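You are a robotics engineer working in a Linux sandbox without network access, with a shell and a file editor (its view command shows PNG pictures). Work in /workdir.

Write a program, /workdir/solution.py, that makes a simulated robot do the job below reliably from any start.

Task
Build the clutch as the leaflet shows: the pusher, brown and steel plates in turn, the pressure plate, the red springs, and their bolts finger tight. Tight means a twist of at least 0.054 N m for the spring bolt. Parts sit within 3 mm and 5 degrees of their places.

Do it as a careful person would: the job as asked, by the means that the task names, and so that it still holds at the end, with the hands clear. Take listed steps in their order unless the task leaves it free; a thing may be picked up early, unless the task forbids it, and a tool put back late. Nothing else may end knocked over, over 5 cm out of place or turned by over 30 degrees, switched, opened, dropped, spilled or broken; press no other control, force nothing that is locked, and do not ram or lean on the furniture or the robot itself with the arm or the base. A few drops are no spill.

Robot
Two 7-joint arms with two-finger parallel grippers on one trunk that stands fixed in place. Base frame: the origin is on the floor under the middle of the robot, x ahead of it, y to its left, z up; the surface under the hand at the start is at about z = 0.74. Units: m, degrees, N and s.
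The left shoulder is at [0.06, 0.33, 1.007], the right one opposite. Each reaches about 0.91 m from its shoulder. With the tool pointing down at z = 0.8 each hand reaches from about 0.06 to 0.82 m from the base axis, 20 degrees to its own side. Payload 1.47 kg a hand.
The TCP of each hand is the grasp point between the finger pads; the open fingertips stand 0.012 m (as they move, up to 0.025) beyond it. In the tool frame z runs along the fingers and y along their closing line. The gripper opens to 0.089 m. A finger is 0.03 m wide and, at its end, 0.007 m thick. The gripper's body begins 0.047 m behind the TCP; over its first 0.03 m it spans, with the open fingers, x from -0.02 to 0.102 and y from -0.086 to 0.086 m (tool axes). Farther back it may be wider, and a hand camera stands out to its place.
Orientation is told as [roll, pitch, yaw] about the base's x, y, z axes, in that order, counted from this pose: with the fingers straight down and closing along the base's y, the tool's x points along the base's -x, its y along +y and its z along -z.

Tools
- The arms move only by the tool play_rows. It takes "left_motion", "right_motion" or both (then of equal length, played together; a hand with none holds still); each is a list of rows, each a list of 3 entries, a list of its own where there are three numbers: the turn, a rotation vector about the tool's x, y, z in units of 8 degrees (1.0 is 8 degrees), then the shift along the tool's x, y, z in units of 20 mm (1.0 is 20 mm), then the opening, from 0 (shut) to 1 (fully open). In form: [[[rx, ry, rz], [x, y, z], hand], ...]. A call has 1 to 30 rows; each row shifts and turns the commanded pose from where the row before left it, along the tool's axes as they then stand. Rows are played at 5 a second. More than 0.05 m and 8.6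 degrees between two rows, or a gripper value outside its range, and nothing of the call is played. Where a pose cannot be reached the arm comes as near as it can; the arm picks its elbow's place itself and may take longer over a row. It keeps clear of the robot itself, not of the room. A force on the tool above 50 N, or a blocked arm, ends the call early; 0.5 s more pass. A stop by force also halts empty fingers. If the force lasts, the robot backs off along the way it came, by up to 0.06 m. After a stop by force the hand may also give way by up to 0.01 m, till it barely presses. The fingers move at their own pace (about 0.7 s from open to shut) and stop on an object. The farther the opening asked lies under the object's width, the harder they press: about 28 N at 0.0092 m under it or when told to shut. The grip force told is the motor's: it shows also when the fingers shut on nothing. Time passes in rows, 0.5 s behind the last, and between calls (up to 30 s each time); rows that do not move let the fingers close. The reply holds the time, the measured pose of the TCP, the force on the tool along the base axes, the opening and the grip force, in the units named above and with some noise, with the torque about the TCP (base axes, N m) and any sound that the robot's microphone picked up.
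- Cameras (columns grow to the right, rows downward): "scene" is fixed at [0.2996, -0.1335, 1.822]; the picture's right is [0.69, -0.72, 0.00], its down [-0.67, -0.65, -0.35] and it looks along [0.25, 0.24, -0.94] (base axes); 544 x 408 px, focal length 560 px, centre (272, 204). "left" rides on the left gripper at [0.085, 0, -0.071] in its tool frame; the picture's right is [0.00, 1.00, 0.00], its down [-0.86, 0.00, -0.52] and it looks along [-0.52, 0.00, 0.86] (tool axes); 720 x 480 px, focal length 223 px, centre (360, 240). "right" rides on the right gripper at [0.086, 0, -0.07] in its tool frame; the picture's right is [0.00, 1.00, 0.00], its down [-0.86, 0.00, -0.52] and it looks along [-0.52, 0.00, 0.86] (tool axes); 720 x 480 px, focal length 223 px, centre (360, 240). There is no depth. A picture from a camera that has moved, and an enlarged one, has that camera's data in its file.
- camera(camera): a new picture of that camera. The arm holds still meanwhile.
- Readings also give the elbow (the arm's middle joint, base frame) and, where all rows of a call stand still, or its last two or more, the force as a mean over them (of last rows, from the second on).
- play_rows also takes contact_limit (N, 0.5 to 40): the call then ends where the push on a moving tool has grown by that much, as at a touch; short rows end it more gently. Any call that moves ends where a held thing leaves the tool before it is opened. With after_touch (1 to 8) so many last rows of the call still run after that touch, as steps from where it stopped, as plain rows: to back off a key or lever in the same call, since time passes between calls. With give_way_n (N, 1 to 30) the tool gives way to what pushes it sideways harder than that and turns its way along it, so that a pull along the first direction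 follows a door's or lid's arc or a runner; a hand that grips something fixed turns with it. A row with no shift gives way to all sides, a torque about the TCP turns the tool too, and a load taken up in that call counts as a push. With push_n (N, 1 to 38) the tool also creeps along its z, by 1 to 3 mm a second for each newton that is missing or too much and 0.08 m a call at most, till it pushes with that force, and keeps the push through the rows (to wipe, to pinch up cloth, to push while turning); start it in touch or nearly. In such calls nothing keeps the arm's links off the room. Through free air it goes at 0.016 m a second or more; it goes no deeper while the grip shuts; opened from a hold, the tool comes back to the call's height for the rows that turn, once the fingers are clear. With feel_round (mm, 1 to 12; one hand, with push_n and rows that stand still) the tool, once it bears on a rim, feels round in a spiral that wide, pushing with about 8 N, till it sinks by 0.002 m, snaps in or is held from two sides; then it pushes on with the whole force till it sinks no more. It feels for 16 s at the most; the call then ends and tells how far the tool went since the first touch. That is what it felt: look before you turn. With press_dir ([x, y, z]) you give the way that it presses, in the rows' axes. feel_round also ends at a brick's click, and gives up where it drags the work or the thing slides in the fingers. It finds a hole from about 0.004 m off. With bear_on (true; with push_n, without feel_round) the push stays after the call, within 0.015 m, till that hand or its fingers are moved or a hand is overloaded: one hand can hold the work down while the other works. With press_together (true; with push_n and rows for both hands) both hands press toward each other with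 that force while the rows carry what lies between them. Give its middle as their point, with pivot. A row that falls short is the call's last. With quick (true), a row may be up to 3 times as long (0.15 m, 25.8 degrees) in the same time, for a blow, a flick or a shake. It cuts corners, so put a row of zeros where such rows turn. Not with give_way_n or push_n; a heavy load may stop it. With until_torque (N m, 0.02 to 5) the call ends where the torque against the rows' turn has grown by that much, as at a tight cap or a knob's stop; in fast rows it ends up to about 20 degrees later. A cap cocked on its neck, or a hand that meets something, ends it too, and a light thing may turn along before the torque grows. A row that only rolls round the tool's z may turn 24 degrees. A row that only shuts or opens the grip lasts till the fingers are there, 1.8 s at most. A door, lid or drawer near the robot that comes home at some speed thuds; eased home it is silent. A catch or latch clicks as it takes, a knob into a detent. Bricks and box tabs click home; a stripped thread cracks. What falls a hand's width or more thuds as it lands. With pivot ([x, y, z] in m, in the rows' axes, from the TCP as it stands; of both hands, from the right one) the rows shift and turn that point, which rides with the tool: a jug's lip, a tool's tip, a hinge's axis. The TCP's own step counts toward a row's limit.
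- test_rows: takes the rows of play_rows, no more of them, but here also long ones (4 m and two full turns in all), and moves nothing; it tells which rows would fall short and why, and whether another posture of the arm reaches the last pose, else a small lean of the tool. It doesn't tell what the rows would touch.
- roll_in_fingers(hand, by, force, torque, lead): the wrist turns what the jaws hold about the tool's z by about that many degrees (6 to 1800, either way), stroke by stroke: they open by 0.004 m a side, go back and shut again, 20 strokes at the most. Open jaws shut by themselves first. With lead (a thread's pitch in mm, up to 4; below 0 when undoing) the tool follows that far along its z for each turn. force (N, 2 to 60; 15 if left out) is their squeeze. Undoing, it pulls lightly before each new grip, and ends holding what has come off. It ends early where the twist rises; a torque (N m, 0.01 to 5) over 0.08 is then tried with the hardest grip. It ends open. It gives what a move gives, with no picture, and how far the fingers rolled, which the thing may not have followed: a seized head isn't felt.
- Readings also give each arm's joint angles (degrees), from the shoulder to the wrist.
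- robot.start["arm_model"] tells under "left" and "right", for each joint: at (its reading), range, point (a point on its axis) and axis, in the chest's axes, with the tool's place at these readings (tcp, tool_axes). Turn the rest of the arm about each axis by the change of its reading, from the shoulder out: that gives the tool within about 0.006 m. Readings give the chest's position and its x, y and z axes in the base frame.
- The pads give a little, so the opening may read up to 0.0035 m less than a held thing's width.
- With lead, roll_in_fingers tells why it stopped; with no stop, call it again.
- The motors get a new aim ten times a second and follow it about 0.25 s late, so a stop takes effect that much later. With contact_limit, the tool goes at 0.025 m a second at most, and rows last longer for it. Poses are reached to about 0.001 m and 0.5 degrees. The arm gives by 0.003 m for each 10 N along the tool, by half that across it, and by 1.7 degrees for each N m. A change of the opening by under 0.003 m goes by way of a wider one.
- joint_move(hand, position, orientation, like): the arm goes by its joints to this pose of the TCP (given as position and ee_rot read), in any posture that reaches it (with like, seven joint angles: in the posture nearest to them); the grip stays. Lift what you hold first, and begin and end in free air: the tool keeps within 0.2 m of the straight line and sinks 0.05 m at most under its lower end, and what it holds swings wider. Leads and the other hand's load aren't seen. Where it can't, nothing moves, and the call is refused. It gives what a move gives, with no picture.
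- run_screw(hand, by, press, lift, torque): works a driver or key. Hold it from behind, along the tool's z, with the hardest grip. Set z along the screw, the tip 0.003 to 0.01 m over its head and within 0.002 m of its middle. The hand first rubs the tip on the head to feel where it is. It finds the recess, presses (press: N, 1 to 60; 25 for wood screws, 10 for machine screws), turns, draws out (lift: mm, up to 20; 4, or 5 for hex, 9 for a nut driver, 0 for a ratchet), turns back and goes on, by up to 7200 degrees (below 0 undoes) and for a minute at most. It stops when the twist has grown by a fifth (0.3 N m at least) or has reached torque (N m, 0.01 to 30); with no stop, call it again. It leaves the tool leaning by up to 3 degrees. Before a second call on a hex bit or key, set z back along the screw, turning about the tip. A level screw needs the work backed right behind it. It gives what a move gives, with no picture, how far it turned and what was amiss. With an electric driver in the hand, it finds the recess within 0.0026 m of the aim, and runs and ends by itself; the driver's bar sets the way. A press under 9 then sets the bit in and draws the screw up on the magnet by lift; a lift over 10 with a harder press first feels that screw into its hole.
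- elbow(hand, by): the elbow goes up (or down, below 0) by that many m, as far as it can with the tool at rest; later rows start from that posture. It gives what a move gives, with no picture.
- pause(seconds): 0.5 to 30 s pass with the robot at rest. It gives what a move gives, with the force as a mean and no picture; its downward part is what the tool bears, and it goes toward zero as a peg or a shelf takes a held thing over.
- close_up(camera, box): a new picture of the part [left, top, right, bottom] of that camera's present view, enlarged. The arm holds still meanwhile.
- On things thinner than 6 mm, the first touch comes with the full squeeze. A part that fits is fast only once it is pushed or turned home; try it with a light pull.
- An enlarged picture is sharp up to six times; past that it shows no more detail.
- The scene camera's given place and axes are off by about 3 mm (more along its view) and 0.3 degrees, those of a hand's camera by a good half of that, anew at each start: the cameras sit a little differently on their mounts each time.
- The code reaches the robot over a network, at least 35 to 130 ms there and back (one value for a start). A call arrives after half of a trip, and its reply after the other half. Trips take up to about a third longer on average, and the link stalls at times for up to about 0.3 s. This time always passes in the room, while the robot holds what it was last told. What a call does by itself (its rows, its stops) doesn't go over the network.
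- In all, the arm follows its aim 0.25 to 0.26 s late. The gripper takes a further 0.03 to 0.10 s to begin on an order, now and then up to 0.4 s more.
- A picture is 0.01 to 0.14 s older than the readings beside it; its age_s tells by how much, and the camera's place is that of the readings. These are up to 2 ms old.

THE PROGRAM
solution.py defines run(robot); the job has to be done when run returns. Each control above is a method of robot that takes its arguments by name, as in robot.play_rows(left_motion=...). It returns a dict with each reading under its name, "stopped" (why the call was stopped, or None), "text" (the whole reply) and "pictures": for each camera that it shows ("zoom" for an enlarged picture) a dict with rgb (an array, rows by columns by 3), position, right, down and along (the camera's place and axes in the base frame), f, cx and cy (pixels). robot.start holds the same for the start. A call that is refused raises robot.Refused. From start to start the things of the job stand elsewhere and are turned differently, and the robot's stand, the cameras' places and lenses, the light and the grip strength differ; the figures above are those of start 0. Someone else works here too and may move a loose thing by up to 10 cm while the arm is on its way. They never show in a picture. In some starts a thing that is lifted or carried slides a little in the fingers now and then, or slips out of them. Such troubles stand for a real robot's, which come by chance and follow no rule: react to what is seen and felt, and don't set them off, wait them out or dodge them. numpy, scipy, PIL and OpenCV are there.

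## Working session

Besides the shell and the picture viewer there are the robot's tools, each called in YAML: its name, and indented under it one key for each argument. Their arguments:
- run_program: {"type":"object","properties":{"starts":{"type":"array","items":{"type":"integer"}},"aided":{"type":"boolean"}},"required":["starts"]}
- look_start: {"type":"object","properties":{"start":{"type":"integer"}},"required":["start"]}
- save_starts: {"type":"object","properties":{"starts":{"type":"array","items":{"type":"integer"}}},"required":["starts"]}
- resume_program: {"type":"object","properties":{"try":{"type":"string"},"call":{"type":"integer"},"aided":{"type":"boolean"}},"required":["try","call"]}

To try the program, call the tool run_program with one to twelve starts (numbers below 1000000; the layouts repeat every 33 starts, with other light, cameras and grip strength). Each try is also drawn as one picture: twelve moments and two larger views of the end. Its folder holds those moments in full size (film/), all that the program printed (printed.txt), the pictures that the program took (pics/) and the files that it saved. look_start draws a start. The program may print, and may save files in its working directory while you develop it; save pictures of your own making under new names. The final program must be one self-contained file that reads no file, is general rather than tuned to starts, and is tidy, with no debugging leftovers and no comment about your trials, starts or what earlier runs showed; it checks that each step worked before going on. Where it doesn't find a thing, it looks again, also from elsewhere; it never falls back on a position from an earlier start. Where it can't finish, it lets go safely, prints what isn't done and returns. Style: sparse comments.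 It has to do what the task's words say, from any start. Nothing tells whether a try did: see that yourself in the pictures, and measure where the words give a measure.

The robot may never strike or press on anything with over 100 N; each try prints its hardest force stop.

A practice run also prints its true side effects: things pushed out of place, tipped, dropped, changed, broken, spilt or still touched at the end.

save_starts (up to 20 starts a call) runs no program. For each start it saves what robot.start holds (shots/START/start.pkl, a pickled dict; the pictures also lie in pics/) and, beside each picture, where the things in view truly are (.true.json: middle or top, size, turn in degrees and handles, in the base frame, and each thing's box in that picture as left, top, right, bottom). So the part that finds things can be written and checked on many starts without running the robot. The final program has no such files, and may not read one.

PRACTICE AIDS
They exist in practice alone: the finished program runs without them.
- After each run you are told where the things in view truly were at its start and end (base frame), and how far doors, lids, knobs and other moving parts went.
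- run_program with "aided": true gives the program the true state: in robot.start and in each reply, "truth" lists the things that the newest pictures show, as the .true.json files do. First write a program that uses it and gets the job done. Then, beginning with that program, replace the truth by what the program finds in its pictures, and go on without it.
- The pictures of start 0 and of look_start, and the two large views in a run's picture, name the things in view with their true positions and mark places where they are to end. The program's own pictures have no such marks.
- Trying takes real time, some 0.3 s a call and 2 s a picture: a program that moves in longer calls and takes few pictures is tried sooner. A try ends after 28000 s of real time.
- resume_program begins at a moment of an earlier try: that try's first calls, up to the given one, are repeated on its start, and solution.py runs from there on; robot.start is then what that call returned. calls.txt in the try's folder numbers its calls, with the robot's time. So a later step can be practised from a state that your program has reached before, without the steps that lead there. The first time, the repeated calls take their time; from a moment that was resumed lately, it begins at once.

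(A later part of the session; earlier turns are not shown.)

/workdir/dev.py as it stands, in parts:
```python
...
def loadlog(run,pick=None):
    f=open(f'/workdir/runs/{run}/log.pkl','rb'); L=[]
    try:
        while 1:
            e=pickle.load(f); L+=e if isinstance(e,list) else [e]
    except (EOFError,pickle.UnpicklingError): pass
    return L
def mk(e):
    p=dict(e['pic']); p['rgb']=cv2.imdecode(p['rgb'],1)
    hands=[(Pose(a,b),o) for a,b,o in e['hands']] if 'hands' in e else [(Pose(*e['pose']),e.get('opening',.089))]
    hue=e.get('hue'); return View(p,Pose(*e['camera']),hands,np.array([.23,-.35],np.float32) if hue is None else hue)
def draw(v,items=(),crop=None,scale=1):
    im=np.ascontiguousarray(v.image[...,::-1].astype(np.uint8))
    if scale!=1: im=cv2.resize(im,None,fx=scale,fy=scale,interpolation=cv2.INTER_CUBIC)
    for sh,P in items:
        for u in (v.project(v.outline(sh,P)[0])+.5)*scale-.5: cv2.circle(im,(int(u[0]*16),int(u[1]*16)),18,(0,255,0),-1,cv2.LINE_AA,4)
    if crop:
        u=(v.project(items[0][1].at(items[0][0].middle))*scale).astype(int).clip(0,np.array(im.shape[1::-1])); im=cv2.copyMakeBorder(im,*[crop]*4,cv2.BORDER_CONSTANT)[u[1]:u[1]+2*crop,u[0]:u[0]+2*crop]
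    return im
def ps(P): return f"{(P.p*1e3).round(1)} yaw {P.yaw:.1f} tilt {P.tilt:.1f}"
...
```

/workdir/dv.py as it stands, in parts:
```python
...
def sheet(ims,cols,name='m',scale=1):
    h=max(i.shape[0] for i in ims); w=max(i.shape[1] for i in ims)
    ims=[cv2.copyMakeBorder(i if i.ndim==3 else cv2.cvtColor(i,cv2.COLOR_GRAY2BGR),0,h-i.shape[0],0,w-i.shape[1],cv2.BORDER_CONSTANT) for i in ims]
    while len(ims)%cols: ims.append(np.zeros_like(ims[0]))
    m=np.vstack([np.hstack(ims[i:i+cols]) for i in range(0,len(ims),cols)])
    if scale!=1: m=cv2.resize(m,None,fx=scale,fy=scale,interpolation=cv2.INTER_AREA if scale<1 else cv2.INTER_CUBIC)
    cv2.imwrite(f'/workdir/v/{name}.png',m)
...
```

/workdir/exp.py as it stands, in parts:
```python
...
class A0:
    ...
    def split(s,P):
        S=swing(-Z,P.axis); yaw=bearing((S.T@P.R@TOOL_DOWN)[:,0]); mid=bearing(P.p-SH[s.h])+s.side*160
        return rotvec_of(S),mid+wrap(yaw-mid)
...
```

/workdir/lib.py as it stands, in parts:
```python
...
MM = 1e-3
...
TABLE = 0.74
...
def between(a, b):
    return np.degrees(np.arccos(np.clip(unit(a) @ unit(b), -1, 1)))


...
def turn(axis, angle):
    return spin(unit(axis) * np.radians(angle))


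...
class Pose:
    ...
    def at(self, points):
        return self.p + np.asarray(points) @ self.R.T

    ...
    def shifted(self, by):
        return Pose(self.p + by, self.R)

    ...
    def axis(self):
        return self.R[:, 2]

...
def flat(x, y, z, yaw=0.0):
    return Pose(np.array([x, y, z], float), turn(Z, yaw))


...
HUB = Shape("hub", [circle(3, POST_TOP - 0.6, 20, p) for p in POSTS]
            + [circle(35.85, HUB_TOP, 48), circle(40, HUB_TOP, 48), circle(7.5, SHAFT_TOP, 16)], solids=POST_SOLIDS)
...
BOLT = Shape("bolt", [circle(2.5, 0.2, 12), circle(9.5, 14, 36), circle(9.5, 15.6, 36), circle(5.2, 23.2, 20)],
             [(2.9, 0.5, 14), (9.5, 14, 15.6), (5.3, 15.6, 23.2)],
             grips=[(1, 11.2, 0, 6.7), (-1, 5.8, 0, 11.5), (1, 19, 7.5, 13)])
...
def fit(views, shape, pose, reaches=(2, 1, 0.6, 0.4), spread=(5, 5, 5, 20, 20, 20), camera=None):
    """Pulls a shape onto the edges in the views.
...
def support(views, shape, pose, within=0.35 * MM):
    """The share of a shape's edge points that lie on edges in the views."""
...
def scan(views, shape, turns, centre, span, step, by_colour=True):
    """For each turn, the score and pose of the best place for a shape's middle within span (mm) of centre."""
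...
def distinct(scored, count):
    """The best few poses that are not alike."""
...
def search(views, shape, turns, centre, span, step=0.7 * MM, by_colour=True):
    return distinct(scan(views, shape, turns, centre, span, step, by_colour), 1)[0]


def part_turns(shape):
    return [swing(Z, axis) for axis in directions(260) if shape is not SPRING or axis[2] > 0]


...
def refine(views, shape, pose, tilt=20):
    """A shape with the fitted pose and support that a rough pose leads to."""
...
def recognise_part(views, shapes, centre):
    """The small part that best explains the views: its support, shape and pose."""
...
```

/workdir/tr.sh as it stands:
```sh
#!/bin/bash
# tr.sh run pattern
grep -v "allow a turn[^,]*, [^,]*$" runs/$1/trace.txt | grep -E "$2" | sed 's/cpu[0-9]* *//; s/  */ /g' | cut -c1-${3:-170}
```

```bash
cd /workdir; ./tr.sh 036_start751 'calibrate|survey|sup ' 150 | awk '$1<520' | head -50;  ./tr.sh 036_start751 'bolt_height|tighten|=====|roll|! ' 160 | awk '$1>1400' | head -60
```

```text
 0.0 c0 ===== survey 1 rss88
 0.0 c0 > survey 
 32.0 c17 sup find_basket (v0, v1, v2, v3, v4, v5) wall [529.2 60.7 740. ] y90.5 t0.0 0.50
 32.0 c17 sup find_basket (v2, v3, v4) wall [ 590.5 -253. 740. ] y4.5 t0.0 0.17
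 32.0 c17 sup find_basket (v3) wall [ 836.1 -517.9 740. ] y0.0 t0.0 0.00
 32.0 c17 survey -> None [529.2 60.7 740. ] y90.5 t0.0 T([483.4 361.8 740. ] y10.1 t0.0, [ 529.1 -191.9 740. ] y4.5 t0.0) R([678. 59.6 740. ] y0.1 t0.
 32.0 c17 > calibrate left
 59.5 c31 sup calibrate (v6, v7, v8, v9, v10, v11, v12) hub [530.7 61.7 740. ] y90.0 t0.0 0.30
 59.5 c31 ! calibrate the basket is not where it was
 66.1 c33 > survey 
 93.8 c49 sup find_basket (v13, v14, v15, v16, v17, v18) wall [528.6 60.6 740. ] y90.2 t0.0 0.55
 93.8 c49 sup find_basket (v15, v16, v17) wall [ 599.7 -243.6 740. ] y176.1 t0.0 0.29
 93.8 c49 survey -> None [528.6 60.6 740. ] y90.2 t0.0 T([483.4 361.9 740. ] y10.0 t0.0, [ 528.8 -192. 740. ] y4.5 t0.0) R([677.9 60.5 740. ] y0.1 t0.
 93.8 c49 > calibrate left
 120.5 c63 sup calibrate (v19, v20, v21, v22, v23, v24, v25) hub [530.7 61.3 740. ] y90.2 t0.0 0.32
 120.5 c63 ! calibrate the basket is not where it was
 127.2 c65 > survey 
 154.5 c81 sup find_basket (v26, v27, v28, v29, v30, v31) wall [529.2 61.1 740. ] y89.9 t0.0 0.45
 154.5 c81 sup find_basket (v28, v29, v30) wall [ 589.7 -252.5 740. ] y4.6 t0.0 0.18
 154.5 c81 survey -> None [529.2 61.1 740. ] y89.9 t0.0 T([483.7 361.6 740. ] y9.8 t0.0, [ 528.8 -191.7 740. ] y4.5 t0.0) R([678. 60.2 740. ] y-0.0 t0
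 154.5 c81 > calibrate left
 181.5 c95 sup calibrate (v32, v33, v34, v35, v36, v37, v38) hub [530.8 61.5 740. ] y90.1 t0.0 0.29
 181.5 c95 ! calibrate the basket is not where it was
 188.2 c97 > survey 
 210.8 c111 sup find_basket (v39, v40, v41, v42, v43, v44) wall [528.1 60.8 740. ] y90.7 t0.0 0.49
 210.8 c111 sup find_basket (v42) wall [ 866.3 -441.2 740. ] y142.7 t0.0 0.09
 210.8 c111 sup find_basket (v41, v42, v43, v44) wall [ 590.3 -252.7 740. ] y4.6 t0.0 0.17
 210.8 c111 survey -> None [528.1 60.8 740. ] y90.7 t0.0 T([483.8 361.5 740. ] y9.9 t0.0, [ 529.3 -191.6 740. ] y4.6 t0.0) R([678.2 60. 740. ] y0.2 t0
 210.8 c111 > calibrate left
 237.6 c125 sup calibrate (v45, v46, v47, v48, v49, v50, v51) hub [528.1 60. 740.1] y89.9 t0.0 0.72
 237.6 c125 calibrate left -> None [ 88.9 -2.1 -72.5]
 237.6 c125 > calibrate right
 267.0 c141 sup calibrate (v52, v53, v54, v55, v56, v57, v58) hub [528. 60. 740.] y89.9 t0.0 0.70
 267.0 c141 calibrate right -> None [ 84.1 -1. -68.4]
 267.0 c141 > survey 
 301.7 c159 sup find_basket (v59, v60, v61, v62, v63, v64) wall [527.3 59.8 740. ] y90.1 t0.0 0.71
 301.7 c159 sup find_basket (v61, v62, v63) wall [ 588.9 -252.2 740. ] y4.4 t0.0 0.09
 301.7 c159 survey -> None [527.3 59.8 740. ] y90.1 t0.0 T([487.1 362.1 740. ] y10.0 t0.0, [ 527.2 -191.9 740. ] y4.4 t0.0) R([682. 60.2 740. ] y-0.1 
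 380.8 c196 sup pick_up (v81) pusher [ 755.8 -126.1 739.7] y0.0 t0.3 0.82
 401.0 c211 measure_load right (v82, v83) -> None [-19. -0.1 36.6] y180.0 t149.5 sup 0.79
 427.7 c230 measure_load left (v84, v85) -> None [-0.3 -0.1 15.9] y0.0 t0.7 sup 0.81
 454.0 c247 measure_load right (v86, v87) -> None [ 0. -0.1 39.6] y180.0 t179.6 sup 0.72
 454.0 c249 sup confirm_basket (v88, v89) basket [527.5 60.1 740. ] y90.0 t0.0 0.57
 470.7 c266 measure_load right (v90, v91) -> None [ 0.2 -0. 39.7] y-180.0 t179.9 sup 0.69
 470.7 c268 sup confirm_basket (v92, v93) basket [527.5 60.1 740. ] y90.0 t0.0 0.65
 503.8 c296 sup pusher_is_seated (v94) pusher [528.2 59.9 785.2] y0.0 t0.0 0.41
 503.8 c296 sup pusher_is_seated (v94) bore [527.8 60.1 740. ] y89.9 t0.0 0.03
 1472.2 c937 note left roll_in_fingers {'fingers rolled': '1240.0', 'strokes': '8'}
 1480.0 c940 sup bolt_height (v229) bolt [509.5 78.1 824.5] y-0.0 t0.1 0.73
 1480.0 c940 sup bolt_height (v229) bolt [509.5 78.1 824.6] y-0.0 t0.1 0.73
 1480.0 c940 sup bolt_height (v229) bolt [509.5 78.1 824.6] y0.0 t0.0 0.73
 1480.0 c940 sup bolt_height (v229) bolt [509.5 78.1 826.8] y0.0 t0.0 0.50
 1480.0 c940 sup bolt_height (v229) bolt [509.5 78.1 827.8] y0.0 t0.1 0.45
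 1480.0 c940 sup bolt_height (v229) bolt [509.5 78.1 830.5] y-0.0 t0.0 0.23
 1480.0 c940 bolt_height left 0 M -> 2.634 
 1559.1 c946 note left roll_in_fingers {'fingers rolled': '966.0', 'strokes': '9'}
 1564.5 c949 sup bolt_height (v230) bolt [509.5 78.2 822. ] y-0.0 t0.1 0.77
 1564.5 c949 sup bolt_height (v230) bolt [509.5 78.2 823.4] y0.0 t0.1 0.61
 1564.5 c949 sup bolt_height (v230) bolt [509.5 78.1 824.8] y-0.0 t0.1 0.49
 1564.5 c949 sup bolt_height (v230) bolt [509.5 78.1 825. ] y-0.0 t0.1 0.47
 1564.5 c949 sup bolt_height (v230) bolt [509.5 78.1 830.2] y0.0 t0.0 0.16
 1564.5 c949 sup bolt_height (v230) bolt [509.5 78.1 831.5] y0.0 t0.0 0.12
 1564.5 c949 bolt_height left 0 M -> 0.02579 
 1580.9 c955 note left roll_in_fingers {'fingers rolled': '12.0', 'strokes': '2'}
 1584.7 c958 sup bolt_height (v231) bolt [509.5 78.2 822.3] y0.0 t0.1 0.69
 1584.7 c958 sup bolt_height (v231) bolt [509.5 78.2 823.5] y0.0 t0.1 0.56
 1584.7 c958 sup bolt_height (v231) bolt [509.5 78.1 824.5] y-0.0 t0.1 0.49
 1584.7 c958 sup bolt_height (v231) bolt [509.5 78.1 825.2] y-0.0 t0.1 0.44
 1584.7 c958 sup bolt_height (v231) bolt [509.5 78.1 828.6] y-0.0 t0.0 0.22
 1584.7 c958 sup bolt_height (v231) bolt [509.5 78.1 831.6] y0.0 t0.0 0.16
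 1584.7 c958 bolt_height left 0 M -> 0.2992 
 1599.6 c963 note left roll_in_fingers {'fingers rolled': '12.0', 'strokes': '2'}
 1604.2 c967 sup bolt_height (v232) bolt [509.5 78.2 822.1] y0.0 t0.1 0.75
 1604.2 c967 sup bolt_height (v232) bolt [509.5 78.2 822.4] y0.0 t0.1 0.72
 1604.2 c967 sup bolt_height (v232) bolt [509.5 78.1 824.8] y-0.0 t0.0 0.48
 1604.2 c967 sup bolt_height (v232) bolt [509.5 78.1 825. ] y-0.0 t0.1 0.47
 1604.2 c967 sup bolt_height (v232) bolt [509.5 78.1 830.1] y0.0 t0.0 0.16
 1604.2 c967 sup bolt_height (v232) bolt [509.5 78.1 831.6] y0.0 t0.0 0.13
 1604.2 c967 bolt_height left 0 M -> 0.1359 
 1604.2 c967 tighten 0 -> None 
 1604.2 c967 ===== bolt 3 rss171
 1672.8 c1014 > tighten 2
 1675.8 c1016 sup bolt_height (v246) bolt [545.9 42.1 822. ] y0.0 t0.0 0.42
 1675.8 c1016 sup bolt_height (v246) bolt [545.9 42.1 823.7] y-0.0 t0.0 0.34
 1675.8 c1016 sup bolt_height (v246) bolt [545.9 42.1 828.5] y0.0 t0.1 0.70
 1675.8 c1016 sup bolt_height (v246) bolt [545.9 42.1 828.6] y0.0 t0.0 0.70
 1675.8 c1016 sup bolt_height (v246) bolt [545.9 42.1 828.7] y0.0 t0.0 0.69
 1675.8 c1016 sup bolt_height (v246) bolt [545.9 42.1 831.2] y0.0 t0.0 0.48
 1675.8 c1016 bolt_height left 2 M -> 6.497 
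 1748.5 c1020 note left roll_in_fingers {'fingers rolled': '1270.0', 'strokes': '8'}
 1757.7 c1024 sup bolt_height (v247) bolt [545.9 42.2 823.9] y-0.0 t0.0 0.53
 1757.7 c1024 sup bolt_height (v247) bolt [545.9 42.2 825.3] y0.0 t0.1 0.68
 1757.7 c1024 sup bolt_height (v247) bolt [545.9 42.2 825.3] y0.0 t0.1 0.68
 1757.7 c1024 sup bolt_height (v247) bolt [545.9 42.2 826.8] y0.0 t0.1 0.49
 1757.7 c1024 sup bolt_height (v247) bolt [545.9 42.1 828. ] y0.0 t0.0 0.50
 1757.7 c1024 sup bolt_height (v247) bolt [545.9 42.1 829.3] y-0.0 t0.0 0.42
 1757.7 c1024 bolt_height left 2 M -> 3.331 
 1834.0 c1030 note left roll_in_fingers {'fingers rolled': '913.0', 'strokes': '9'}
 1839.0 c1033 sup bolt_height (v248) bolt [545.9 42.2 822.4] y-0.0 t0.0 0.70
 1839.0 c1033 sup bolt_height (v248) bolt [545.9 42.2 823.7] y0.0 t0.0 0.53
 1839.0 c1033 sup bolt_height (v248) bolt [545.9 42.1 825.1] y-0.0 t0.1 0.52
 1839.0 c1033 sup bolt_height (v248) bolt [545.9 42.1 825.3] y0.0 t0.1 0.52
 1839.0 c1033 sup bolt_height (v248) bolt [545.9 42.1 828.5] y-0.0 t0.0 0.25
 1839.0 c1033 sup bolt_height (v248) bolt [545.9 42.1 832. ] y-0.0 t0.0 0.17
 1839.0 c1033 bolt_height left 2 M -> 0.3915 
 1893.6 c1042 note left roll_in_fingers {'fingers rolled': '160.0', 'strokes': '7'}
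 1898.9 c1045 sup bolt_height (v249) bolt [545.9 42.2 822.7] y-0.0 t0.1 0.66
```

```bash
cd /workdir; cat > k1.py <<'E'
import re,sys,glob
for f in sorted(sum((glob.glob(f'runs/{a}/trace.txt') for a in sys.argv[1:]),[])):
    out=None; stop=''
    for l in open(f):
        if '> tighten' in l: out=[f.split('/')[1][4:], 'p'+l.split()[-1]]
        elif out is None: continue
        elif 'bolt_height' in l and '->' in l and 'sup' not in l: out.append(('' if len(out)>2 else l.split()[4][0]+' ')+'h%.1f'%float(l.split()[-1]))
        elif ' stop ' in l: stop='T' if 'twist' in l else 'S'
        elif 'roll_in_fingers' in l:
            m=re.search(r"rolled': '(-?\d+).*strokes': '(\d+)",l); out.append(f'[{m[1]}/{m[2]}{stop}]'); stop=''
        elif 'tighten' in l: print(' '.join(out), 'FAIL' if '!' in l else ''); out=None
E
python3 k1.py '036_*'
```

```text
start727 p0 l h6.7 [1090/7] h3.7 [1042/8T] h0.5 [32/2T] h0.3 
start727 p2 l h6.9 [1270/8] h2.9 [862/7T] h0.4 [2/2T] h0.2 
start727 p1 l h6.9 [1090/7] h3.1 [1042/8T] h0.1 [2/2T] h-0.1 
start727 p3 l h7.0 [1270/8] h3.5 [917/7] h0.3 [2/2T] h0.5 [2/2T] h0.1 
start730 p0 l h6.0 [1090/7] h3.2 [1090/7] h0.7 [194/8T] h0.1 [12/2T] h0.2 
start730 p2 l h6.1 [1090/7] h2.1 [1090/7] h-0.5 [42/2T] h-0.1 [160/7T] h0.0 
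start730 p1 l h6.7 [1090/7] h3.1 [1041/8T] h0.4 [2/2T] h0.4 
start730 p3 l h6.7 [1090/7] h3.1 [1090/7] h0.3 [293/9T] h0.8 [11/2T] h0.1 
start733 p0 l h6.2 [1090/7] h3.0 [1042/8T] h0.1 [1/2T] h0.2 
start733 p2 l h6.4 [1090/7] h3.4 [1119/9T] h0.5 [2/2T] h0.6 
start733 p1 l h6.8 [1090/7] h4.2 [1090/7] h1.0 [11/2T] h0.7 [22/2T] h0.9 
start733 p3 l h6.8 [1090/7] h3.8 [1090/7] h1.4 [12/2T] h1.1 [12/2T] h0.9 
start736 p0 l h6.8 [1270/8] h3.2 [914/8T] h1.1 [101/5T] h0.9 
start736 p2 l h6.8 [1080/7] h3.7 [1080/7] h0.5 [11/2T] h0.3 [11/2T] h0.7 
start736 p1 l h6.6 [1090/7] h3.3 [1090/7] h0.0 [32/2T] h0.9 [32/2T] h0.6 
start736 p3 l h6.5 [1090/7] h4.0 [1150/10] h0.7 [22/2T] h0.8 [22/2T] h0.8 
start739 p0 l h6.0 [1090/7] h3.0 [1090/7] h-0.2 [11/2T] h-0.0 [12/2T] h0.5 
start739 p2 r h6.5 [1060/7] h3.8 [1060/7] h0.6 [155/3T] h0.1 [32/2T] h0.8 
start739 p1 l h6.7 [1090/7] h3.6 [1041/8T] h0.7 [42/2T] h0.6 
start739 p3 r h7.0 [1060/7] h3.1 [1097/8] h1.0 [2/2T] h1.3 [2/2T] h0.9 
start740 p0 l h6.6 [1270/8] h2.8 [918/8] h0.5 [467/11] h0.8 [194/5T] h0.3 [434/7T] h0.3 
start740 p2 l h6.5 [1270/8] h2.9 [914/9T] h0.5 [12/2T] h0.8 
start740 p1 l h7.0 [1090/7] h3.9 [1042/8T] h1.0 [2/2T] h1.0 
start740 p3 l h7.0 [1090/7] h4.0 [1097/8] h1.4 [162/6T] h1.3 [275/9] h0.8 [161/6T] h1.1 [273/10] h1.3 [275/10] h1.0 [160/6T] h1.1 [161/6T] FAIL
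start740 p3 l h0.2 [160/7T] h0.7 [370/9] h0.2 [272/11] h0.3 [331/12] h0.2 [158/6T] h1.1 [393/9] h0.3 [393/9] h0.5 [272/9] h0.4 [160/7T] FAIL
start740 p3 l h0.4 [161/7T] h0.3 [280/10T] h0.5 
start742 p0 l h6.3 [1090/7] h3.2 [1041/9T] h0.4 [216/8T] h0.4 
start742 p2 r h6.0 [1060/7] h2.6 [1155/9T] h-0.1 [12/2T] h-0.0 
start742 p1 r h6.1 [1050/7] h3.7 [1166/9T] h0.2 [2/2T] h0.5 
start742 p3 l h6.0 [1090/7] h3.5 [1090/7] h0.1 [245/6T] h0.3 [2/2T] h0.4 
start744 p0 l h6.0 [1090/7] h3.1 [1090/7] h0.2 [12/2T] h0.4 [11/2T] h0.1 
start744 p2 l h6.2 [1090/7] h3.3 [1090/7] h0.4 [11/2T] h0.2 [11/2T] h0.5 
start744 p1 l h5.8 [1270/8] h2.2 [1020/9] h0.5 [11/2T] h0.2 [11/2T] h0.6 
start744 p3 l h6.6 [1090/7] h3.3 [1090/7] h0.3 [11/2T] h0.5 [11/2T] h-0.1 
start745 p0 l h6.3 [1270/8] h2.5 [914/8T] h0.3 [42/2T] h0.0 
start745 p2 r h6.5 [1070/7] h3.0 [1070/7] h0.7 [12/2T] h0.2 [11/2T] h0.6 
start745 p1 r h6.6 [1060/7] h4.2 [1080/7] h0.7 [12/2T] h0.6 [12/2T] h0.4 
start745 p3 l h6.2 [1260/8] h3.2 [904/8T] h0.5 [11/2T] h0.9 
start748 p0 l h5.9 [1230/8] h2.4 [934/8T] h0.1 [2/2T] h-0.4 
start748 p2 l h6.1 [1270/8] h2.4 [914/8T] h-0.0 [1/2T] h0.5 
start748 p1 l h6.4 [1060/7] h3.4 [1060/7] h0.1 [41/2T] h0.2 [2/2T] h0.3 
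start748 p3 l h6.6 [1060/7] h3.9 [1090/7] h1.1 [2/2T] h1.1 [2/2T] h0.4 
start751 p0 l h5.8 [1240/8] h2.6 [966/9] h0.0 [12/2T] h0.3 [12/2T] h0.1 
start751 p2 l h6.5 [1270/8] h3.3 [913/9T] h0.4 [160/7T] h0.7 
start751 p1 l h6.6 [1270/8] h3.4 [995/9] h1.1 [151/7T] h0.7 [275/9] h1.2 [161/6T] h1.1 [160/7T] h2.7 [275/9] h1.3 [217/5T] h1.1 [160/7T] FAIL
start751 p1 l h0.7 [393/9] h0.5 [429/11] h1.1 [160/7T] h1.1 [334/10] h0.9 [160/8T] h1.3 [161/6T] h0.9 
start751 p3 l h5.8 [1090/7] h3.6 [1150/10] h-0.1 [12/2T] h0.2 [11/2T] h-0.0 
start754 p0 l h5.6 [1270/8] h2.9 [1042/8T] h-0.0 [2/2T] h-0.1 
start754 p2 l h6.7 [1090/7] h3.4 [1090/7] h1.0 [2/2T] h0.2 [1/2T] h0.5 
start754 p1 l h6.3 [1090/7] h3.7 [1094/9T] h0.8 [32/2T] h0.6 
start754 p3 l h6.0 [1270/8] h2.5 [861/7T] h0.2 [2/2T] h0.3 
```

```bash
cd /workdir; grep -n -E "roll_in" runs/036_start740/calls.txt | tail -32 | cut -c1-200; ./tr.sh 036_start727 'calibrate|=====|! |plate_is_seated|share|examine|look_on|fallen|drag|plan_grasp' 150 | awk '$1<420 || ($1>1750 && $1<2130)' | grep -v "> " | head -70
```

```text
954:954 1476.7 s roll_in_fingers
963:963 1555.1 s roll_in_fingers
974:974 1647.0 s roll_in_fingers
985:985 1689.8 s roll_in_fingers
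994:994 1747.8 s roll_in_fingers
1044:1044 1882.5 s roll_in_fingers
1055:1055 1967.6 s roll_in_fingers
1064:1064 1987.5 s roll_in_fingers
1124:1124 2121.5 s roll_in_fingers
1132:1132 2201.1 s roll_in_fingers
1142:1142 2224.8 s roll_in_fingers
1205:1205 2361.5 s roll_in_fingers
1213:1213 2442.8 s roll_in_fingers
1222:1222 2495.4 s roll_in_fingers
1231:1231 2571.3 s roll_in_fingers
1239:1239 2619.7 s roll_in_fingers
1246:1246 2699.1 s roll_in_fingers
1256:1256 2782.8 s roll_in_fingers
1264:1264 2830.0 s roll_in_fingers
1276:1276 2880.7 s roll_in_fingers
1309:1309 2982.3 s roll_in_fingers
1316:1316 3053.2 s roll_in_fingers
1329:1329 3142.1 s roll_in_fingers
1340:1340 3235.5 s roll_in_fingers
1350:1350 3285.0 s roll_in_fingers
1358:1358 3355.9 s roll_in_fingers
1372:1372 3438.3 s roll_in_fingers
1381:1381 3506.5 s roll_in_fingers
1391:1391 3564.4 s roll_in_fingers
1418:1418 3659.8 s roll_in_fingers
1427:1427 3736.6 s roll_in_fingers
 0.0 c0 ===== survey 1 rss88
 58.0 c32 sup calibrate (v6, v7, v8, v9, v10, v11, v12) hub [515.6 52.4 740. ] y97.0 t0.0 0.23
 58.0 c32 ! calibrate the basket is not where it was
 116.3 c64 sup calibrate (v19, v20, v21, v22, v23, v24, v25) hub [516.9 53.3 740.1] y97.7 t0.0 0.80
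 144.3 c80 sup calibrate (v26, v27, v28, v29, v30, v31, v32) hub [517. 53.3 740. ] y97.8 t0.0 0.70
 182.1 c99 ===== pusher 1 rss168
 335.2 c205 ===== brown plate 4 rss168
 379.5 c244 sup plate_is_seated (v69) brown plate [517. 53.2 780.4] y97.7 t0.3 0.42
 419.0 c263 sup plate_is_seated (v76) brown plate [516.7 53.3 780.4] y97.9 t0.2 0.42
 1929.7 c1087 ===== bolt 1 rss169
 1932.2 c1089 ! insert_part no bolt could be found and reached
 1982.2 c1116 ! insert_part no bolt could be found and reached
```

```bash
cd /workdir; ./tr.sh 036_start727 '.' 210 | awk '($1>335 && $1<520)' | grep -v "> \|jump\|sup view_b\|sup find" | head -60; echo ....;  ./tr.sh 036_start727 '.' 420 | awk '($1>1929 && $1<2080)' | grep -v "jump\|sup view_b\|sup find\|sup recog" | head -40; ./tr.sh 036_start727 'survey ->' 600 | head -4 | sed 's/.*R(/R(/'
```

```text
 335.2 c205 sup pusher_is_seated (v61) pusher [516.7 53.2 784.5] y0.0 t0.0 0.40
 335.2 c205 sup pusher_is_seated (v61) bore [516.6 53.5 740. ] y97.7 t0.0 0.01
 335.2 c205 ===== brown plate 4 rss168
 349.7 c214 sup pick_up (v65) brown plate [494.4 262.1 760.5] y7.4 t0.2 0.63
 363.9 c228 sup confirm_basket (v67, v68) basket [516.6 53.5 740. ] y97.7 t0.0 0.70
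 379.5 c244 sup plate_is_seated (v69) brown plate [517. 53.2 780.4] y97.7 t0.3 0.42
 419.0 c263 sup plate_is_seated (v76) brown plate [516.7 53.3 780.4] y97.9 t0.2 0.42
 506.3 c298 sup pick_up (v92) brown plate [518.6 55. 809.3] y1.5 t0.2 0.84
....
 1929.7 c1087 sup bolt_height (v241) bolt [501.1 33.3 821.9] y-0.0 t0.1 0.79
 1929.7 c1087 sup bolt_height (v241) bolt [501.1 33.2 822.6] y-0.0 t0.0 0.64
 1929.7 c1087 sup bolt_height (v241) bolt [501.1 33.2 824.9] y-0.0 t0.0 0.51
 1929.7 c1087 sup bolt_height (v241) bolt [501.1 33.2 825.5] y0.0 t0.0 0.42
 1929.7 c1087 sup bolt_height (v241) bolt [501.1 33.2 829.3] y0.0 t0.0 0.28
 1929.7 c1087 sup bolt_height (v241) bolt [501.1 33.2 831.5] y0.0 t0.0 0.23
 1929.7 c1087 bolt_height left 1 M -> -0.06576 
 1929.7 c1087 tighten 1 -> None 
 1929.7 c1087 ===== bolt 1 rss169
 1929.7 c1087 > spring_shows left 3
 1929.7 c1087 > view_basket left
 1932.2 c1089 view_basket left -> v242 [516.6 53.3 740. ] y97.6 t0.0
 1932.2 c1089 share v242 red M -> 1 
 1932.2 c1089 spring_shows left 3 -> True 
 1932.2 c1089 > insert_part bolt 0 3 91.5 88.5
 1932.2 c1089 ! insert_part no bolt could be found and reached
 1936.9 c1091 > survey 
 1960.9 c1106 survey -> None [516.8 54.1 740. ] y97.9 t0.0 T([566.4 331. 740. ] y178.4 t0.0, [ 595.6 -201.3 740. ] y179.2 t0.0) R([681.8 61. 740. ] y0.1 t0.0) bol[674, -16, 767]
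 1960.9 c1106 > spring_shows left 3
 1960.9 c1106 > view_basket left
 1969.2 c1108 view_basket left -> v249 [516.5 53.4 740. ] y97.7 t0.0
 1969.2 c1108 share v249 red M -> 1 
 1969.2 c1108 spring_shows left 3 -> True 
 1969.2 c1108 > insert_part bolt 1 3 91.5 88.5
 1969.2 c1108 > examine ['bolt', 'pusher']@[674. -16. 767.]
 1982.2 c1116 recognise_part (v250, v251, v252) (bolt, pusher) [ 0.674 -0.016 0.767] -> (0.3663, bolt, [686.5 -13.8 768.3] y-139.4 t139.3) 
 1982.2 c1116 examine ['bolt', 'pusher']@[674. -16. 767.] -> False 
 1982.2 c1116 ! insert_part no bolt could be found and reached
 1990.0 c1118 > survey 
 2013.5 c1133 survey -> None [517. 54.2 740. ] y97.9 t0.0 T([566.6 331.3 740. ] y178.5 t0.0, [ 595.5 -201. 740. ] y179.1 t0.0) R([681.9 61. 740. ] y0.1 t0.0) bol[672, -14, 767]
 2013.5 c1133 > spring_shows left 3
 2013.5 c1133 > view_basket left
 2021.2 c1135 view_basket left -> v259 [516.5 53. 740. ] y97.7 t0.0
 2021.2 c1135 share v259 red M -> 1 
 2021.2 c1135 spring_shows left 3 -> True 
 2021.2 c1135 > insert_part bolt 1 3 91.5 88.5
 2021.2 c1135 > examine ['bolt', 'pusher']@[672. -14. 767.]
 2034.1 c1143 recognise_part (v260, v261, v262) (bolt, pusher) [ 0.672 -0.014 0.767] -> (0.5723, bolt, [687.6 -15.4 763.6] y173.3 t118.5) 
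 2034.1 c1143 examine ['bolt']@[677. -16. 758.] -> True 
 2034.1 c1144 plan_grasp ['bolt']@[677. -16. 758.] -> (right, G(end-1 [679.6 -14.1 785.1] y1.0 t151.3 c2.3)) 
```

```bash
cd /workdir; ./tr.sh 036_start727 '.' 210 | awk '($1>349 && $1<600)' | grep -v " > \|jump\|sup view_b\|sup find\|survey\|recognise_plate" | head -50; for r in runs/036_* runs/033_*; do grep "sup plate_is_seated" $r/trace.txt | awk -v r=$(basename $r) 'BEGIN{printf "%s ",substr(r,5)} {gsub(/[\[\]]/," "); printf "%s%s/%s ", substr($7,1,1), substr($(NF-3),2), $NF} END{print ""}'; done
```

```text
 349.7 c214 sup pick_up (v65) brown plate [494.4 262.1 760.5] y7.4 t0.2 0.63
 356.4 c222 take left brown plate [494.9 262.7 760.2] y7.4 t0.5 0.0183 1 -> None w17.5
 358.2 c224 pick_up ['brown plate']@[495. 263. 763.] left G(end1 [444. 262.7 776.2] y-90.1 t179.5 c0.1) -> None 
 358.2 c225 measure_load left (v66) -> None [ 0.9 -51.4 15.3] y-97.0 t179.3 sup 0.56
 358.2 c225 check_plate left -> v66 
 363.9 c227 measure_load left (v67) -> None [ 0.5 -51.7 15.6] y-97.0 t179.5 sup 0.63
 363.9 c227 check_plate left -> v67 
 363.9 c228 sup confirm_basket (v67, v68) basket [516.6 53.5 740. ] y97.7 t0.0 0.70
 373.5 c239 release left 0.004 -> None tool [517.2 1.8 836.4] y0.3 t179.2 w22.1
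 376.6 c242 insert_plate brown plate 0 -> left 
 379.5 c244 view_basket left -> v69 [516.7 53.2 740. ] y97.8 t0.0
 379.5 c244 share v69 brown M -> 0 
 379.5 c244 sup plate_is_seated (v69) brown plate [517. 53.2 780.4] y97.7 t0.3 0.42
 379.5 c244 plate_is_seated left brown plate -> False 
 419.0 c263 view_basket left -> v76 [516.5 53.5 740. ] y97.8 t0.0
 419.0 c263 share v76 brown M -> 0 
 419.0 c263 sup plate_is_seated (v76) brown plate [516.7 53.3 780.4] y97.9 t0.2 0.42
 419.0 c263 plate_is_seated left brown plate -> False 
 426.9 c269 examine ['brown plate']@[635. 259. 763.] -> True 
 436.7 c275 examine ['brown plate']@[498. 403. 764.] -> True 
 446.1 c281 examine ['brown plate']@[638. 399. 763.] -> True 
 457.1 c287 recognise_fallen (v86, v87, v88) brown plate [516.5 53.5 740. ] y97.8 t0.0 43.5 -> (0.5453, brown plate, [518.1 54.2 809. ] y1.4 t0.3) 
 457.1 c287 look_on_basket brown plate -> None 
 493.9 c293 examine ['brown plate']@[518. 54. 812.] -> True 
 501.3 c296 plan_grasp ['brown plate']@[518. 54. 812.] -> (right, G(end1 [569.1 52.6 835.5] y88.3 t179.9 c3.6)) 
 506.3 c298 sup pick_up (v92) brown plate [518.6 55. 809.3] y1.5 t0.2 0.84
 513.6 c306 take right brown plate [518.1 54.1 809.1] y1.3 t0.1 0.0183 1 -> None w17.4
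 515.6 c308 pick_up ['brown plate']@[518. 54. 812.] right G(end1 [569.1 52.6 835.5] y88.3 t179.9 c3.6) -> None 
 515.6 c309 measure_load right (v93) -> None [ 1.8 -51.5 21.9] y88.3 t179.5 sup 0.70
 515.6 c309 check_plate right -> v93 
 520.3 c311 measure_load right (v94) -> None [ 1.8 -51.3 22. ] y88.2 t179.2 sup 0.67
 520.3 c311 check_plate right -> v94 
 520.3 c312 sup confirm_basket (v94, v95) basket [516.5 53.5 740. ] y97.8 t0.0 0.68
 527.9 c320 release right 0.004 -> None tool [520.3 3.1 836.1] y6.1 t179.2 w22.1
 531.7 c324 insert_plate brown plate 4 -> right 
 534.6 c326 view_basket right -> v96 [516.7 53.4 740. ] y97.8 t0.0
 534.6 c326 share v96 brown M -> 0.7512 
 534.6 c326 sup plate_is_seated (v96) brown plate [517. 52.7 784.7] y97.9 t0.4 0.47
 534.6 c326 plate_is_seated right brown plate -> True 
 534.6 c326 ===== steel plate 3 rss169
 542.0 c332 examine ['steel plate']@[ 526. -131. 762.] -> True 
 549.9 c335 plan_grasp ['steel plate']@[ 526. -131. 762.] -> (left, G(end1 [ 478.7 -130.8 776.1] y-89.8 t179.7 c0.0)) 
 555.9 c337 sup pick_up (v100) steel plate [ 526.3 -131.1 760.3] y6.0 t0.2 0.88
 562.6 c345 take left steel plate [ 526.5 -130.6 760.4] y6.2 t0.3 0.0134 1 -> None w12.7
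 564.5 c347 pick_up ['steel plate']@[ 526. -131. 762.] left G(end1 [ 478.7 -130.8 776.1] y-89.8 t179.7 c0.0) -> None 
 564.5 c348 measure_load left (v101) -> None [ -3.7 -47.1 15.5] y-99.9 t179.8 sup 0.83
 564.5 c348 check_plate left -> v101 
 570.0 c350 measure_load left (v102) -> None [ -3.7 -47.2 15.6] y-99.9 t179.8 sup 0.87
 570.0 c350 check_plate left -> v102 
 570.0 c351 sup confirm_basket (v102, v103) basket [516.7 53.4 740. ] y97.8 t0.0 0.72
start727 b80.4/0.42 b80.4/0.42 b84.7/0.47 s87.7/0.37 b89.8/0.45 s92.3/0.49 b94.9/0.57 s96.6/0.62 b99.1/0.63 p00.1/0.57 
start730 b84.9/0.60 s87.2/0.44 b88.7/0.53 s91.5/0.53 b94./0.53 s96.2/0.63 b98.5/0.61 p00.2/0.55 
start733 b84.7/0.60 s87.2/0.44 b89.2/0.56 s91.5/0.58 b94.1/0.59 s96.1/0.68 b99./0.67 p97.6/0.36 p00.2/0.66 
start736 b85./0.53 s87.2/0.45 b90./0.50 s91.8/0.51 b94.7/0.57 s96.5/0.65 b99.1/0.66 p00./0.60 
start739 b84.6/0.53 s87.4/0.44 b90.2/0.53 s91.6/0.53 b94.3/0.55 s96./0.65 b98.5/0.63 p99.8/0.60 
start740 b85.3/0.58 s87.1/0.43 b89.1/0.44 s92.1/0.47 b94.6/0.53 s96.4/0.59 b98.9/0.68 p99.8/0.57 
start742 b84.7/0.56 s87.1/0.41 b89.3/0.51 s91.8/0.55 b94.4/0.60 s96.1/0.68 b98.5/0.67 p99.4/0.60 
start744 b85.6/0.49 s87.7/0.35 b90.2/0.65 s92.2/0.56 b94.8/0.47 s96.4/0.67 b98.9/0.63 p00./0.62 
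start745 b85.2/0.62 s87.4/0.42 b89.5/0.58 s91.6/0.52 b94.3/0.52 s96.1/0.63 b98.8/0.66 p99.9/0.59 
start748 b84.7/0.47 s87.3/0.37 b89.9/0.46 s92.6/0.52 b94.6/0.54 s96.9/0.65 b94.2/0.53 b98.7/0.62 p00.3/0.55 
start751 b85.9/0.47 s86.7/0.40 b90.3/0.43 s91.8/0.45 b94.8/0.41 s96.4/0.58 b99./0.53 p97./0.32 p00./0.53 
start754 b85.3/0.55 s87.3/0.36 b89.9/0.64 s91.6/0.54 b94.4/0.53 s96.2/0.66 b98.6/0.61 p99.8/0.64 
start660 b86.1/0.51 s87.6/0.38 b89.8/0.45 s91.5/0.61 b94.6/0.59 s96.1/0.65 b99./0.63 p99.8/0.69 
start663 b79.4/0.66 b85.6/0.59 s87.1/0.39 b90.1/0.48 s91.4/0.56 b94.8/0.58 s96./0.69 b94.5/0.68 b99.2/0.63 p99.5/0.66 
start666 b85.3/0.63 s86.6/0.43 b89.2/0.52 s92./0.45 b94.4/0.53 s96.3/0.57 b98.7/0.61 p99.7/0.51 
start669 b85.3/0.47 s87.3/0.42 b89.6/0.44 s91.3/0.33 s91.7/0.46 b94.7/0.45 s96.4/0.62 b98.9/0.53 p99.9/0.61 
start672 b86./0.52 s87.8/0.47 b89.7/0.47 s92.3/0.52 b95.1/0.55 s96.3/0.63 b99.2/0.65 p00./0.59 
start675 b85.3/0.53 s87.3/0.40 b89.6/0.48 s91.6/0.53 b94.5/0.48 s96.4/0.64 b99./0.56 p99.8/0.59 
start678 b85.5/0.57 s87./0.42 b89.7/0.56 s91.7/0.50 b94.1/0.54 s96.1/0.62 b98.5/0.70 p99.8/0.61 
start681 b85.1/0.61 s86.8/0.41 b89./0.47 s91.3/0.50 b95.1/0.41 s95.9/0.65 b98.5/0.50 p99.5/0.59 
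start684 b85./0.61 s86.4/0.44 b89.2/0.56 s90.6/0.38 s91.1/0.39 s90.8/0.39 s91.1/0.41 s91.1/0.38 s90.8/0.39 s91.1/0.42 s92.1/0.54 b93.7/0.55 s96.4/0.59 b98./0.63 p99.9/0.58 
start687 b85.6/0.56 s87.6/0.41 b90./0.51 s91.9/0.53 b94.5/0.58 s96.1/0.70 b98.7/0.68 p99.6/0.60 
start690 b85.7/0.51 s87.9/0.40 b88.9/0.41 s92./0.50 b94.2/0.46 s96.5/0.58 b98.7/0.58 p99.9/0.54 
start691 b85./0.53 s87.5/0.46 b89.9/0.40 s91.9/0.55 b94.7/0.50 s96.4/0.67 b99./0.57 p00.2/0.65 
```

```bash
cd /workdir; cat > t.py <<'E'
from dev import *
L=loadlog('036_start727')
sheet([draw(mk(L[n])) for n in (66,67,69,250,251,252)],3,scale=.6)
E
python3 t.py
```

```text
(no output)
```

View /workdir/v/m.png

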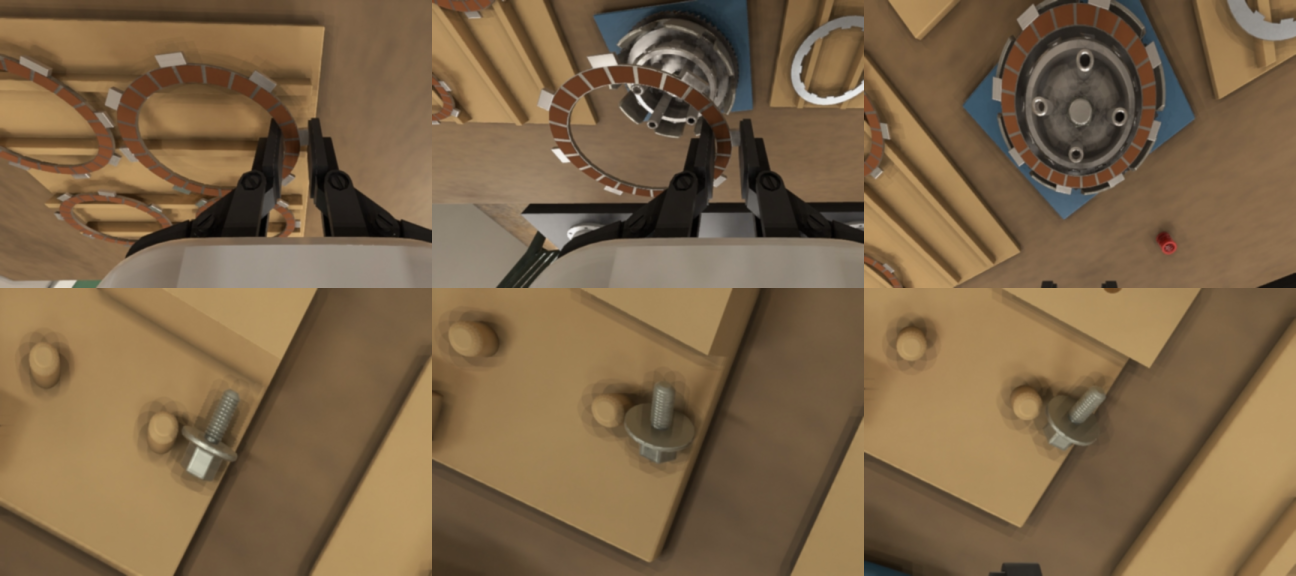

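```bash
cd /workdir; cat > t.py <<'E'
from dev import *
L=loadlog('036_start727')
V=[mk(L[n]) for n in (250,251,252)]; c=np.array([.674,-.016,.767])
T=Pose(np.array([687.6,-15.4,763.6])*MM,turn(Z,173.3)@turn(Y,118.5))
V2=[mk(L[n]) for n in (260,261,262)]
a,_,T=recognise_part(V2,[BOLT],np.array([.672,-.014,.767])); print(a,ps(T),T.axis.round(2))
a,_,P=refine(V,BOLT,T); print('true in first',a,ps(P))
t0=time.time(); sc=list(scan(V,BOLT,part_turns(BOLT),c,(10,10,14),.7*MM)); print(time.time()-t0)
for P in distinct(sc,8):
    t0=time.time(); s=[x for x,q in sc if q is P][0]
    a,_,Q=refine(V,BOLT,P); b,_,Q2=refine(V,BOLT,Q); print(round(s,3),ps(P),round(between(P.axis,T.axis)),'->',round(a,2),round(between(Q.axis,T.axis)),round(b,2),round(between(Q2.axis,T.axis)),round(time.time()-t0,2))
print([(round(s,3),round(between(P.axis,T.axis)),(1e3*(P.at(BOLT.middle)-T.at(BOLT.middle))).round().tolist()) for s,P in sorted(sc,key=lambda o:between(o[1].axis,T.axis))[:5]])
E
python3 t.py
cat > t2.py <<'E'
from dev import *
for run,first,b in (('036_start751',6,(529.2,60.7,90.5)),('036_start751',19,(528.6,60.6,90.2)),('036_start751',32,(529.2,61.1,89.9)),('036_start727',6,None)):
    L=loadlog(run); mkv=lambda:[mk(L[n]) for n in range(first,first+7)]
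    if b is None:
        import re; l=[x for x in open(f'runs/{run}/trace.txt') if 'survey  -> ' in x][0]; m=re.search(r'None \[\s*([\d.]+)\s+(-?[\d.]+).*?\] y(-?[\d.]+)',l); b=[float(x) for x in m.groups()]
    B=flat(b[0]*MM,b[1]*MM,TABLE,b[2]); cam=Pose(*L[first]['camera']); print(run,b,(cam.p*1e3).round(1))
    for d in [(0,0,0),(3,0,0),(-3,0,0),(0,3,0),(0,-3,0),(0,0,3),(0,0,-3)]:
        V=mkv(); c=cam.shifted(np.array(d)*MM)
        for v in V: v.eye=v.tool@c
        t0=time.time(); P,C=fit(V,HUB,B,(4,3,2,1.2,.7,.5),(5,5,.1,.01,.01,5),c); print('  cam',d,round(support(V,HUB,P),2),ps(P),(C.p*1e3).round(1),round(time.time()-t0,1))
    for d in [(3,0,0),(-3,0,0),(0,3,0),(0,-3,0)]:
        V=mkv()
        P,C=fit(V,HUB,B.shifted(np.array(d)*MM),(4,3,2,1.2,.7,.5),(5,5,.1,.01,.01,5),cam); print('  bas',d,round(support(V,HUB,P),2),ps(P),(C.p*1e3).round(1))
E
python3 t2.py
```

```text
0.569174320667242 [687.6 -15.4 763.6] yaw 173.3 tilt 118.5 [-0.88 -0.02 -0.48]
true in first 0.5160629610356898 [687.6 -15.2 763.7] yaw 173.2 tilt 117.8
1.1854901313781738
0.684 [688.9 -15.6 761.8] yaw 147.9 tilt 114.8 10 -> 0.31 9 0.3 10 0.06
0.653 [688.1 -13.2 765.6] yaw -135.3 tilt 130.0 18 -> 0.38 23 0.37 23 0.05
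0.611 [669.6 -16.1 745.1] yaw 1.9 tilt 35.0 153 -> 0.24 152 0.25 150 0.05
0.608 [681.2 -16.3 749.8] yaw -0.3 tilt 8.7 111 -> 0.25 103 0.26 96 0.05
0.601 [682.6 -23.6 752.3] yaw 2.3 tilt 29.2 107 -> 0.26 111 0.24 106 0.05
0.599 [679.7 -15.4 776.3] yaw -8.3 tilt 171.3 61 -> 0.28 59 0.28 60 0.05
0.589 [677.  -14.2 743.7] yaw 1.7 tilt 19.6 130 -> 0.23 136 0.24 139 0.05
0.57 [685.9 -16.8 773.5] yaw 165.1 tilt 147.4 29 -> 0.32 26 0.32 28 0.05
[(np.float32(0.656), 7, [1.0, 2.0, -0.0]), (np.float32(0.644), 8, [1.0, -0.0, -2.0]), (np.float32(0.601), 10, [0.0, -0.0, -1.0]), (np.float32(0.684), 10, [1.0, 2.0, -1.0]), (np.float32(0.653), 18, [2.0, -0.0, -0.0])]
036_start751 (529.2, 60.7, 90.5) [ 84.1   0.1 -70.1]
  cam (0, 0, 0) 0.3 [530.7  61.6 740. ] yaw 90.0 tilt 0.0 [ 85.8  -2.9 -72.1] 0.1
  cam (3, 0, 0) 0.74 [528.   60.1 740. ] yaw 90.0 tilt 0.0 [ 89.1  -1.9 -72.4] 0.1
  cam (-3, 0, 0) 0.16 [528.3  60.3 740. ] yaw 89.8 tilt 0.0 [ 82.2  -0.1 -70.4] 0.1
  cam (0, 3, 0) 0.14 [528.5  60.2 740. ] yaw 90.0 tilt 0.0 [ 85.8   4.6 -71. ] 0.1
  cam (0, -3, 0) 0.74 [528.   60.1 740. ] yaw 90.0 tilt 0.0 [ 89.1  -1.9 -72.4] 0.1
  cam (0, 0, 3) 0.74 [528.   60.1 740. ] yaw 90.0 tilt 0.0 [ 89.1  -1.9 -72.4] 0.1
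  cam (0, 0, -3) 0.29 [531.   61.6 740. ] yaw 89.9 tilt 0.0 [ 85.4  -2.9 -72.2] 0.1
  bas (3, 0, 0) 0.31 [531.6  61.9 740. ] yaw 89.9 tilt 0.0 [ 84.8  -3.2 -72.1]
  bas (-3, 0, 0) 0.74 [528.   60.1 740. ] yaw 90.0 tilt 0.0 [ 89.1  -1.9 -72.4]
  bas (0, 3, 0) 0.3 [529.8  62.7 740. ] yaw 90.0 tilt 0.0 [ 85.8  -1.5 -72.1]
  bas (0, -3, 0) 0.17 [528.7  57.6 740. ] yaw 90.1 tilt 0.0 [ 84.3   1.2 -67.8]
036_start751 (528.6, 60.6, 90.2) [ 84.1   0.1 -70.1]
  cam (0, 0, 0) 0.32 [530.7  61.3 740. ] yaw 90.2 tilt 0.0 [ 85.9  -3.1 -72.5] 0.1
  cam (3, 0, 0) 0.67 [527.9  60.  739.9] yaw 90.0 tilt 0.0 [ 89.3  -2.5 -72.4] 0.1
  cam (-3, 0, 0) 0.16 [528.3  60.2 740. ] yaw 89.7 tilt 0.0 [ 81.6  -0.5 -69.9] 0.1
  cam (0, 3, 0) 0.15 [528.5  60.1 740. ] yaw 89.4 tilt 0.0 [ 86.    4.1 -71.3] 0.1
  cam (0, -3, 0) 0.67 [527.9  60.  739.9] yaw 90.0 tilt 0.0 [ 89.2  -2.6 -72.4] 0.1
  cam (0, 0, 3) 0.67 [527.9  60.  739.9] yaw 90.0 tilt 0.0 [ 89.2  -2.5 -72.4] 0.1
  cam (0, 0, -3) 0.32 [530.9  61.2 740. ] yaw 90.2 tilt 0.0 [ 85.5  -3.2 -72.6] 0.1
  bas (3, 0, 0) 0.31 [531.3  61.4 740. ] yaw 90.2 tilt 0.0 [ 85.   -3.2 -72.5]
  bas (-3, 0, 0) 0.54 [526.5  60.7 740. ] yaw 90.0 tilt 0.0 [ 88.2  -2.1 -72.6]
  bas (0, 3, 0) 0.31 [529.7  62.3 740. ] yaw 90.2 tilt 0.0 [ 85.9  -1.8 -72.6]
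  bas (0, -3, 0) 0.16 [528.4  57.  740. ] yaw 90.9 tilt 0.0 [ 86.    1.6 -69.4]
036_start751 (529.2, 61.1, 89.9) [ 84.1   0.1 -70.1]
  cam (0, 0, 0) 0.29 [530.7  61.5 740. ] yaw 90.1 tilt 0.0 [ 86.3  -2.9 -72. ] 0.1
  cam (3, 0, 0) 0.72 [528.   60.  739.9] yaw 90.0 tilt 0.0 [ 89.8  -2.4 -72.2] 0.1
  cam (-3, 0, 0) 0.16 [528.4  60.1 740. ] yaw 90.0 tilt 0.0 [ 81.7  -0.3 -69.8] 0.1
  cam (0, 3, 0) 0.14 [528.6  60.5 740. ] yaw 89.5 tilt 0.0 [ 85.9   3.8 -71. ] 0.1
  cam (0, -3, 0) 0.71 [528.   60.  739.9] yaw 90.0 tilt 0.0 [ 89.8  -2.5 -72.2] 0.1
  cam (0, 0, 3) 0.71 [528.   60.  739.9] yaw 90.0 tilt 0.0 [ 89.8  -2.5 -72.2] 0.1
  cam (0, 0, -3) 0.3 [530.8  61.5 740. ] yaw 90.1 tilt 0.0 [ 86.1  -3.  -72.1] 0.1
  bas (3, 0, 0) 0.31 [531.6  61.9 740. ] yaw 90.0 tilt 0.0 [ 85.   -3.2 -72.1]
  bas (-3, 0, 0) 0.47 [525.4  61.4 740. ] yaw 90.0 tilt 0.0 [ 87.3  -1.2 -72.6]
  bas (0, 3, 0) 0.29 [530.1  63.2 740. ] yaw 90.1 tilt 0.0 [ 85.1  -0.8 -72.1]
  bas (0, -3, 0) 0.17 [528.7  57.3 740. ] yaw 90.3 tilt 0.0 [ 85.7   1.4 -68.4]
036_start727 [516.0, 49.7, 97.7] [ 83.7   0.3 -69.8]
  cam (0, 0, 0) 0.27 [515.9  52.7 740. ] yaw 96.9 tilt 0.0 [ 85.3   1.8 -69.5] 0.1
  cam (3, 0, 0) 0.71 [516.9  53.3 739.9] yaw 97.8 tilt 0.0 [ 86.2  -0.4 -71.4] 0.1
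  cam (-3, 0, 0) 0.26 [514.9  49.9 740. ] yaw 97.9 tilt 0.0 [ 82.2   2.1 -71.7] 0.1
  cam (0, 3, 0) 0.33 [516.5  53.  740. ] yaw 98.3 tilt 0.0 [ 86.6   1.4 -69.7] 0.1
  cam (0, -3, 0) 0.16 [516.   49.9 740. ] yaw 99.3 tilt 0.0 [ 82.6  -3.5 -72.1] 0.1
  cam (0, 0, 3) 0.71 [516.9  53.3 739.9] yaw 97.8 tilt 0.0 [ 86.2  -0.4 -71.4] 0.1
  cam (0, 0, -3) 0.25 [515.1  51.  740. ] yaw 97.8 tilt 0.0 [ 83.    1.6 -71.9] 0.1
  bas (3, 0, 0) 0.21 [519.3  51.9 740. ] yaw 94.5 tilt 0.0 [ 84.2  -1.2 -69.2]
  bas (-3, 0, 0) 0.22 [514.7  53.1 740. ] yaw 97.4 tilt 0.0 [ 82.6   0.4 -67.9]
  bas (0, 3, 0) 0.71 [516.9  53.3 739.9] yaw 97.8 tilt 0.0 [ 86.1  -0.4 -71.4]
  bas (0, -3, 0) 0.16 [516.5  48.5 740. ] yaw 98.4 tilt 0.0 [ 82.7  -1.2 -69.3]
```

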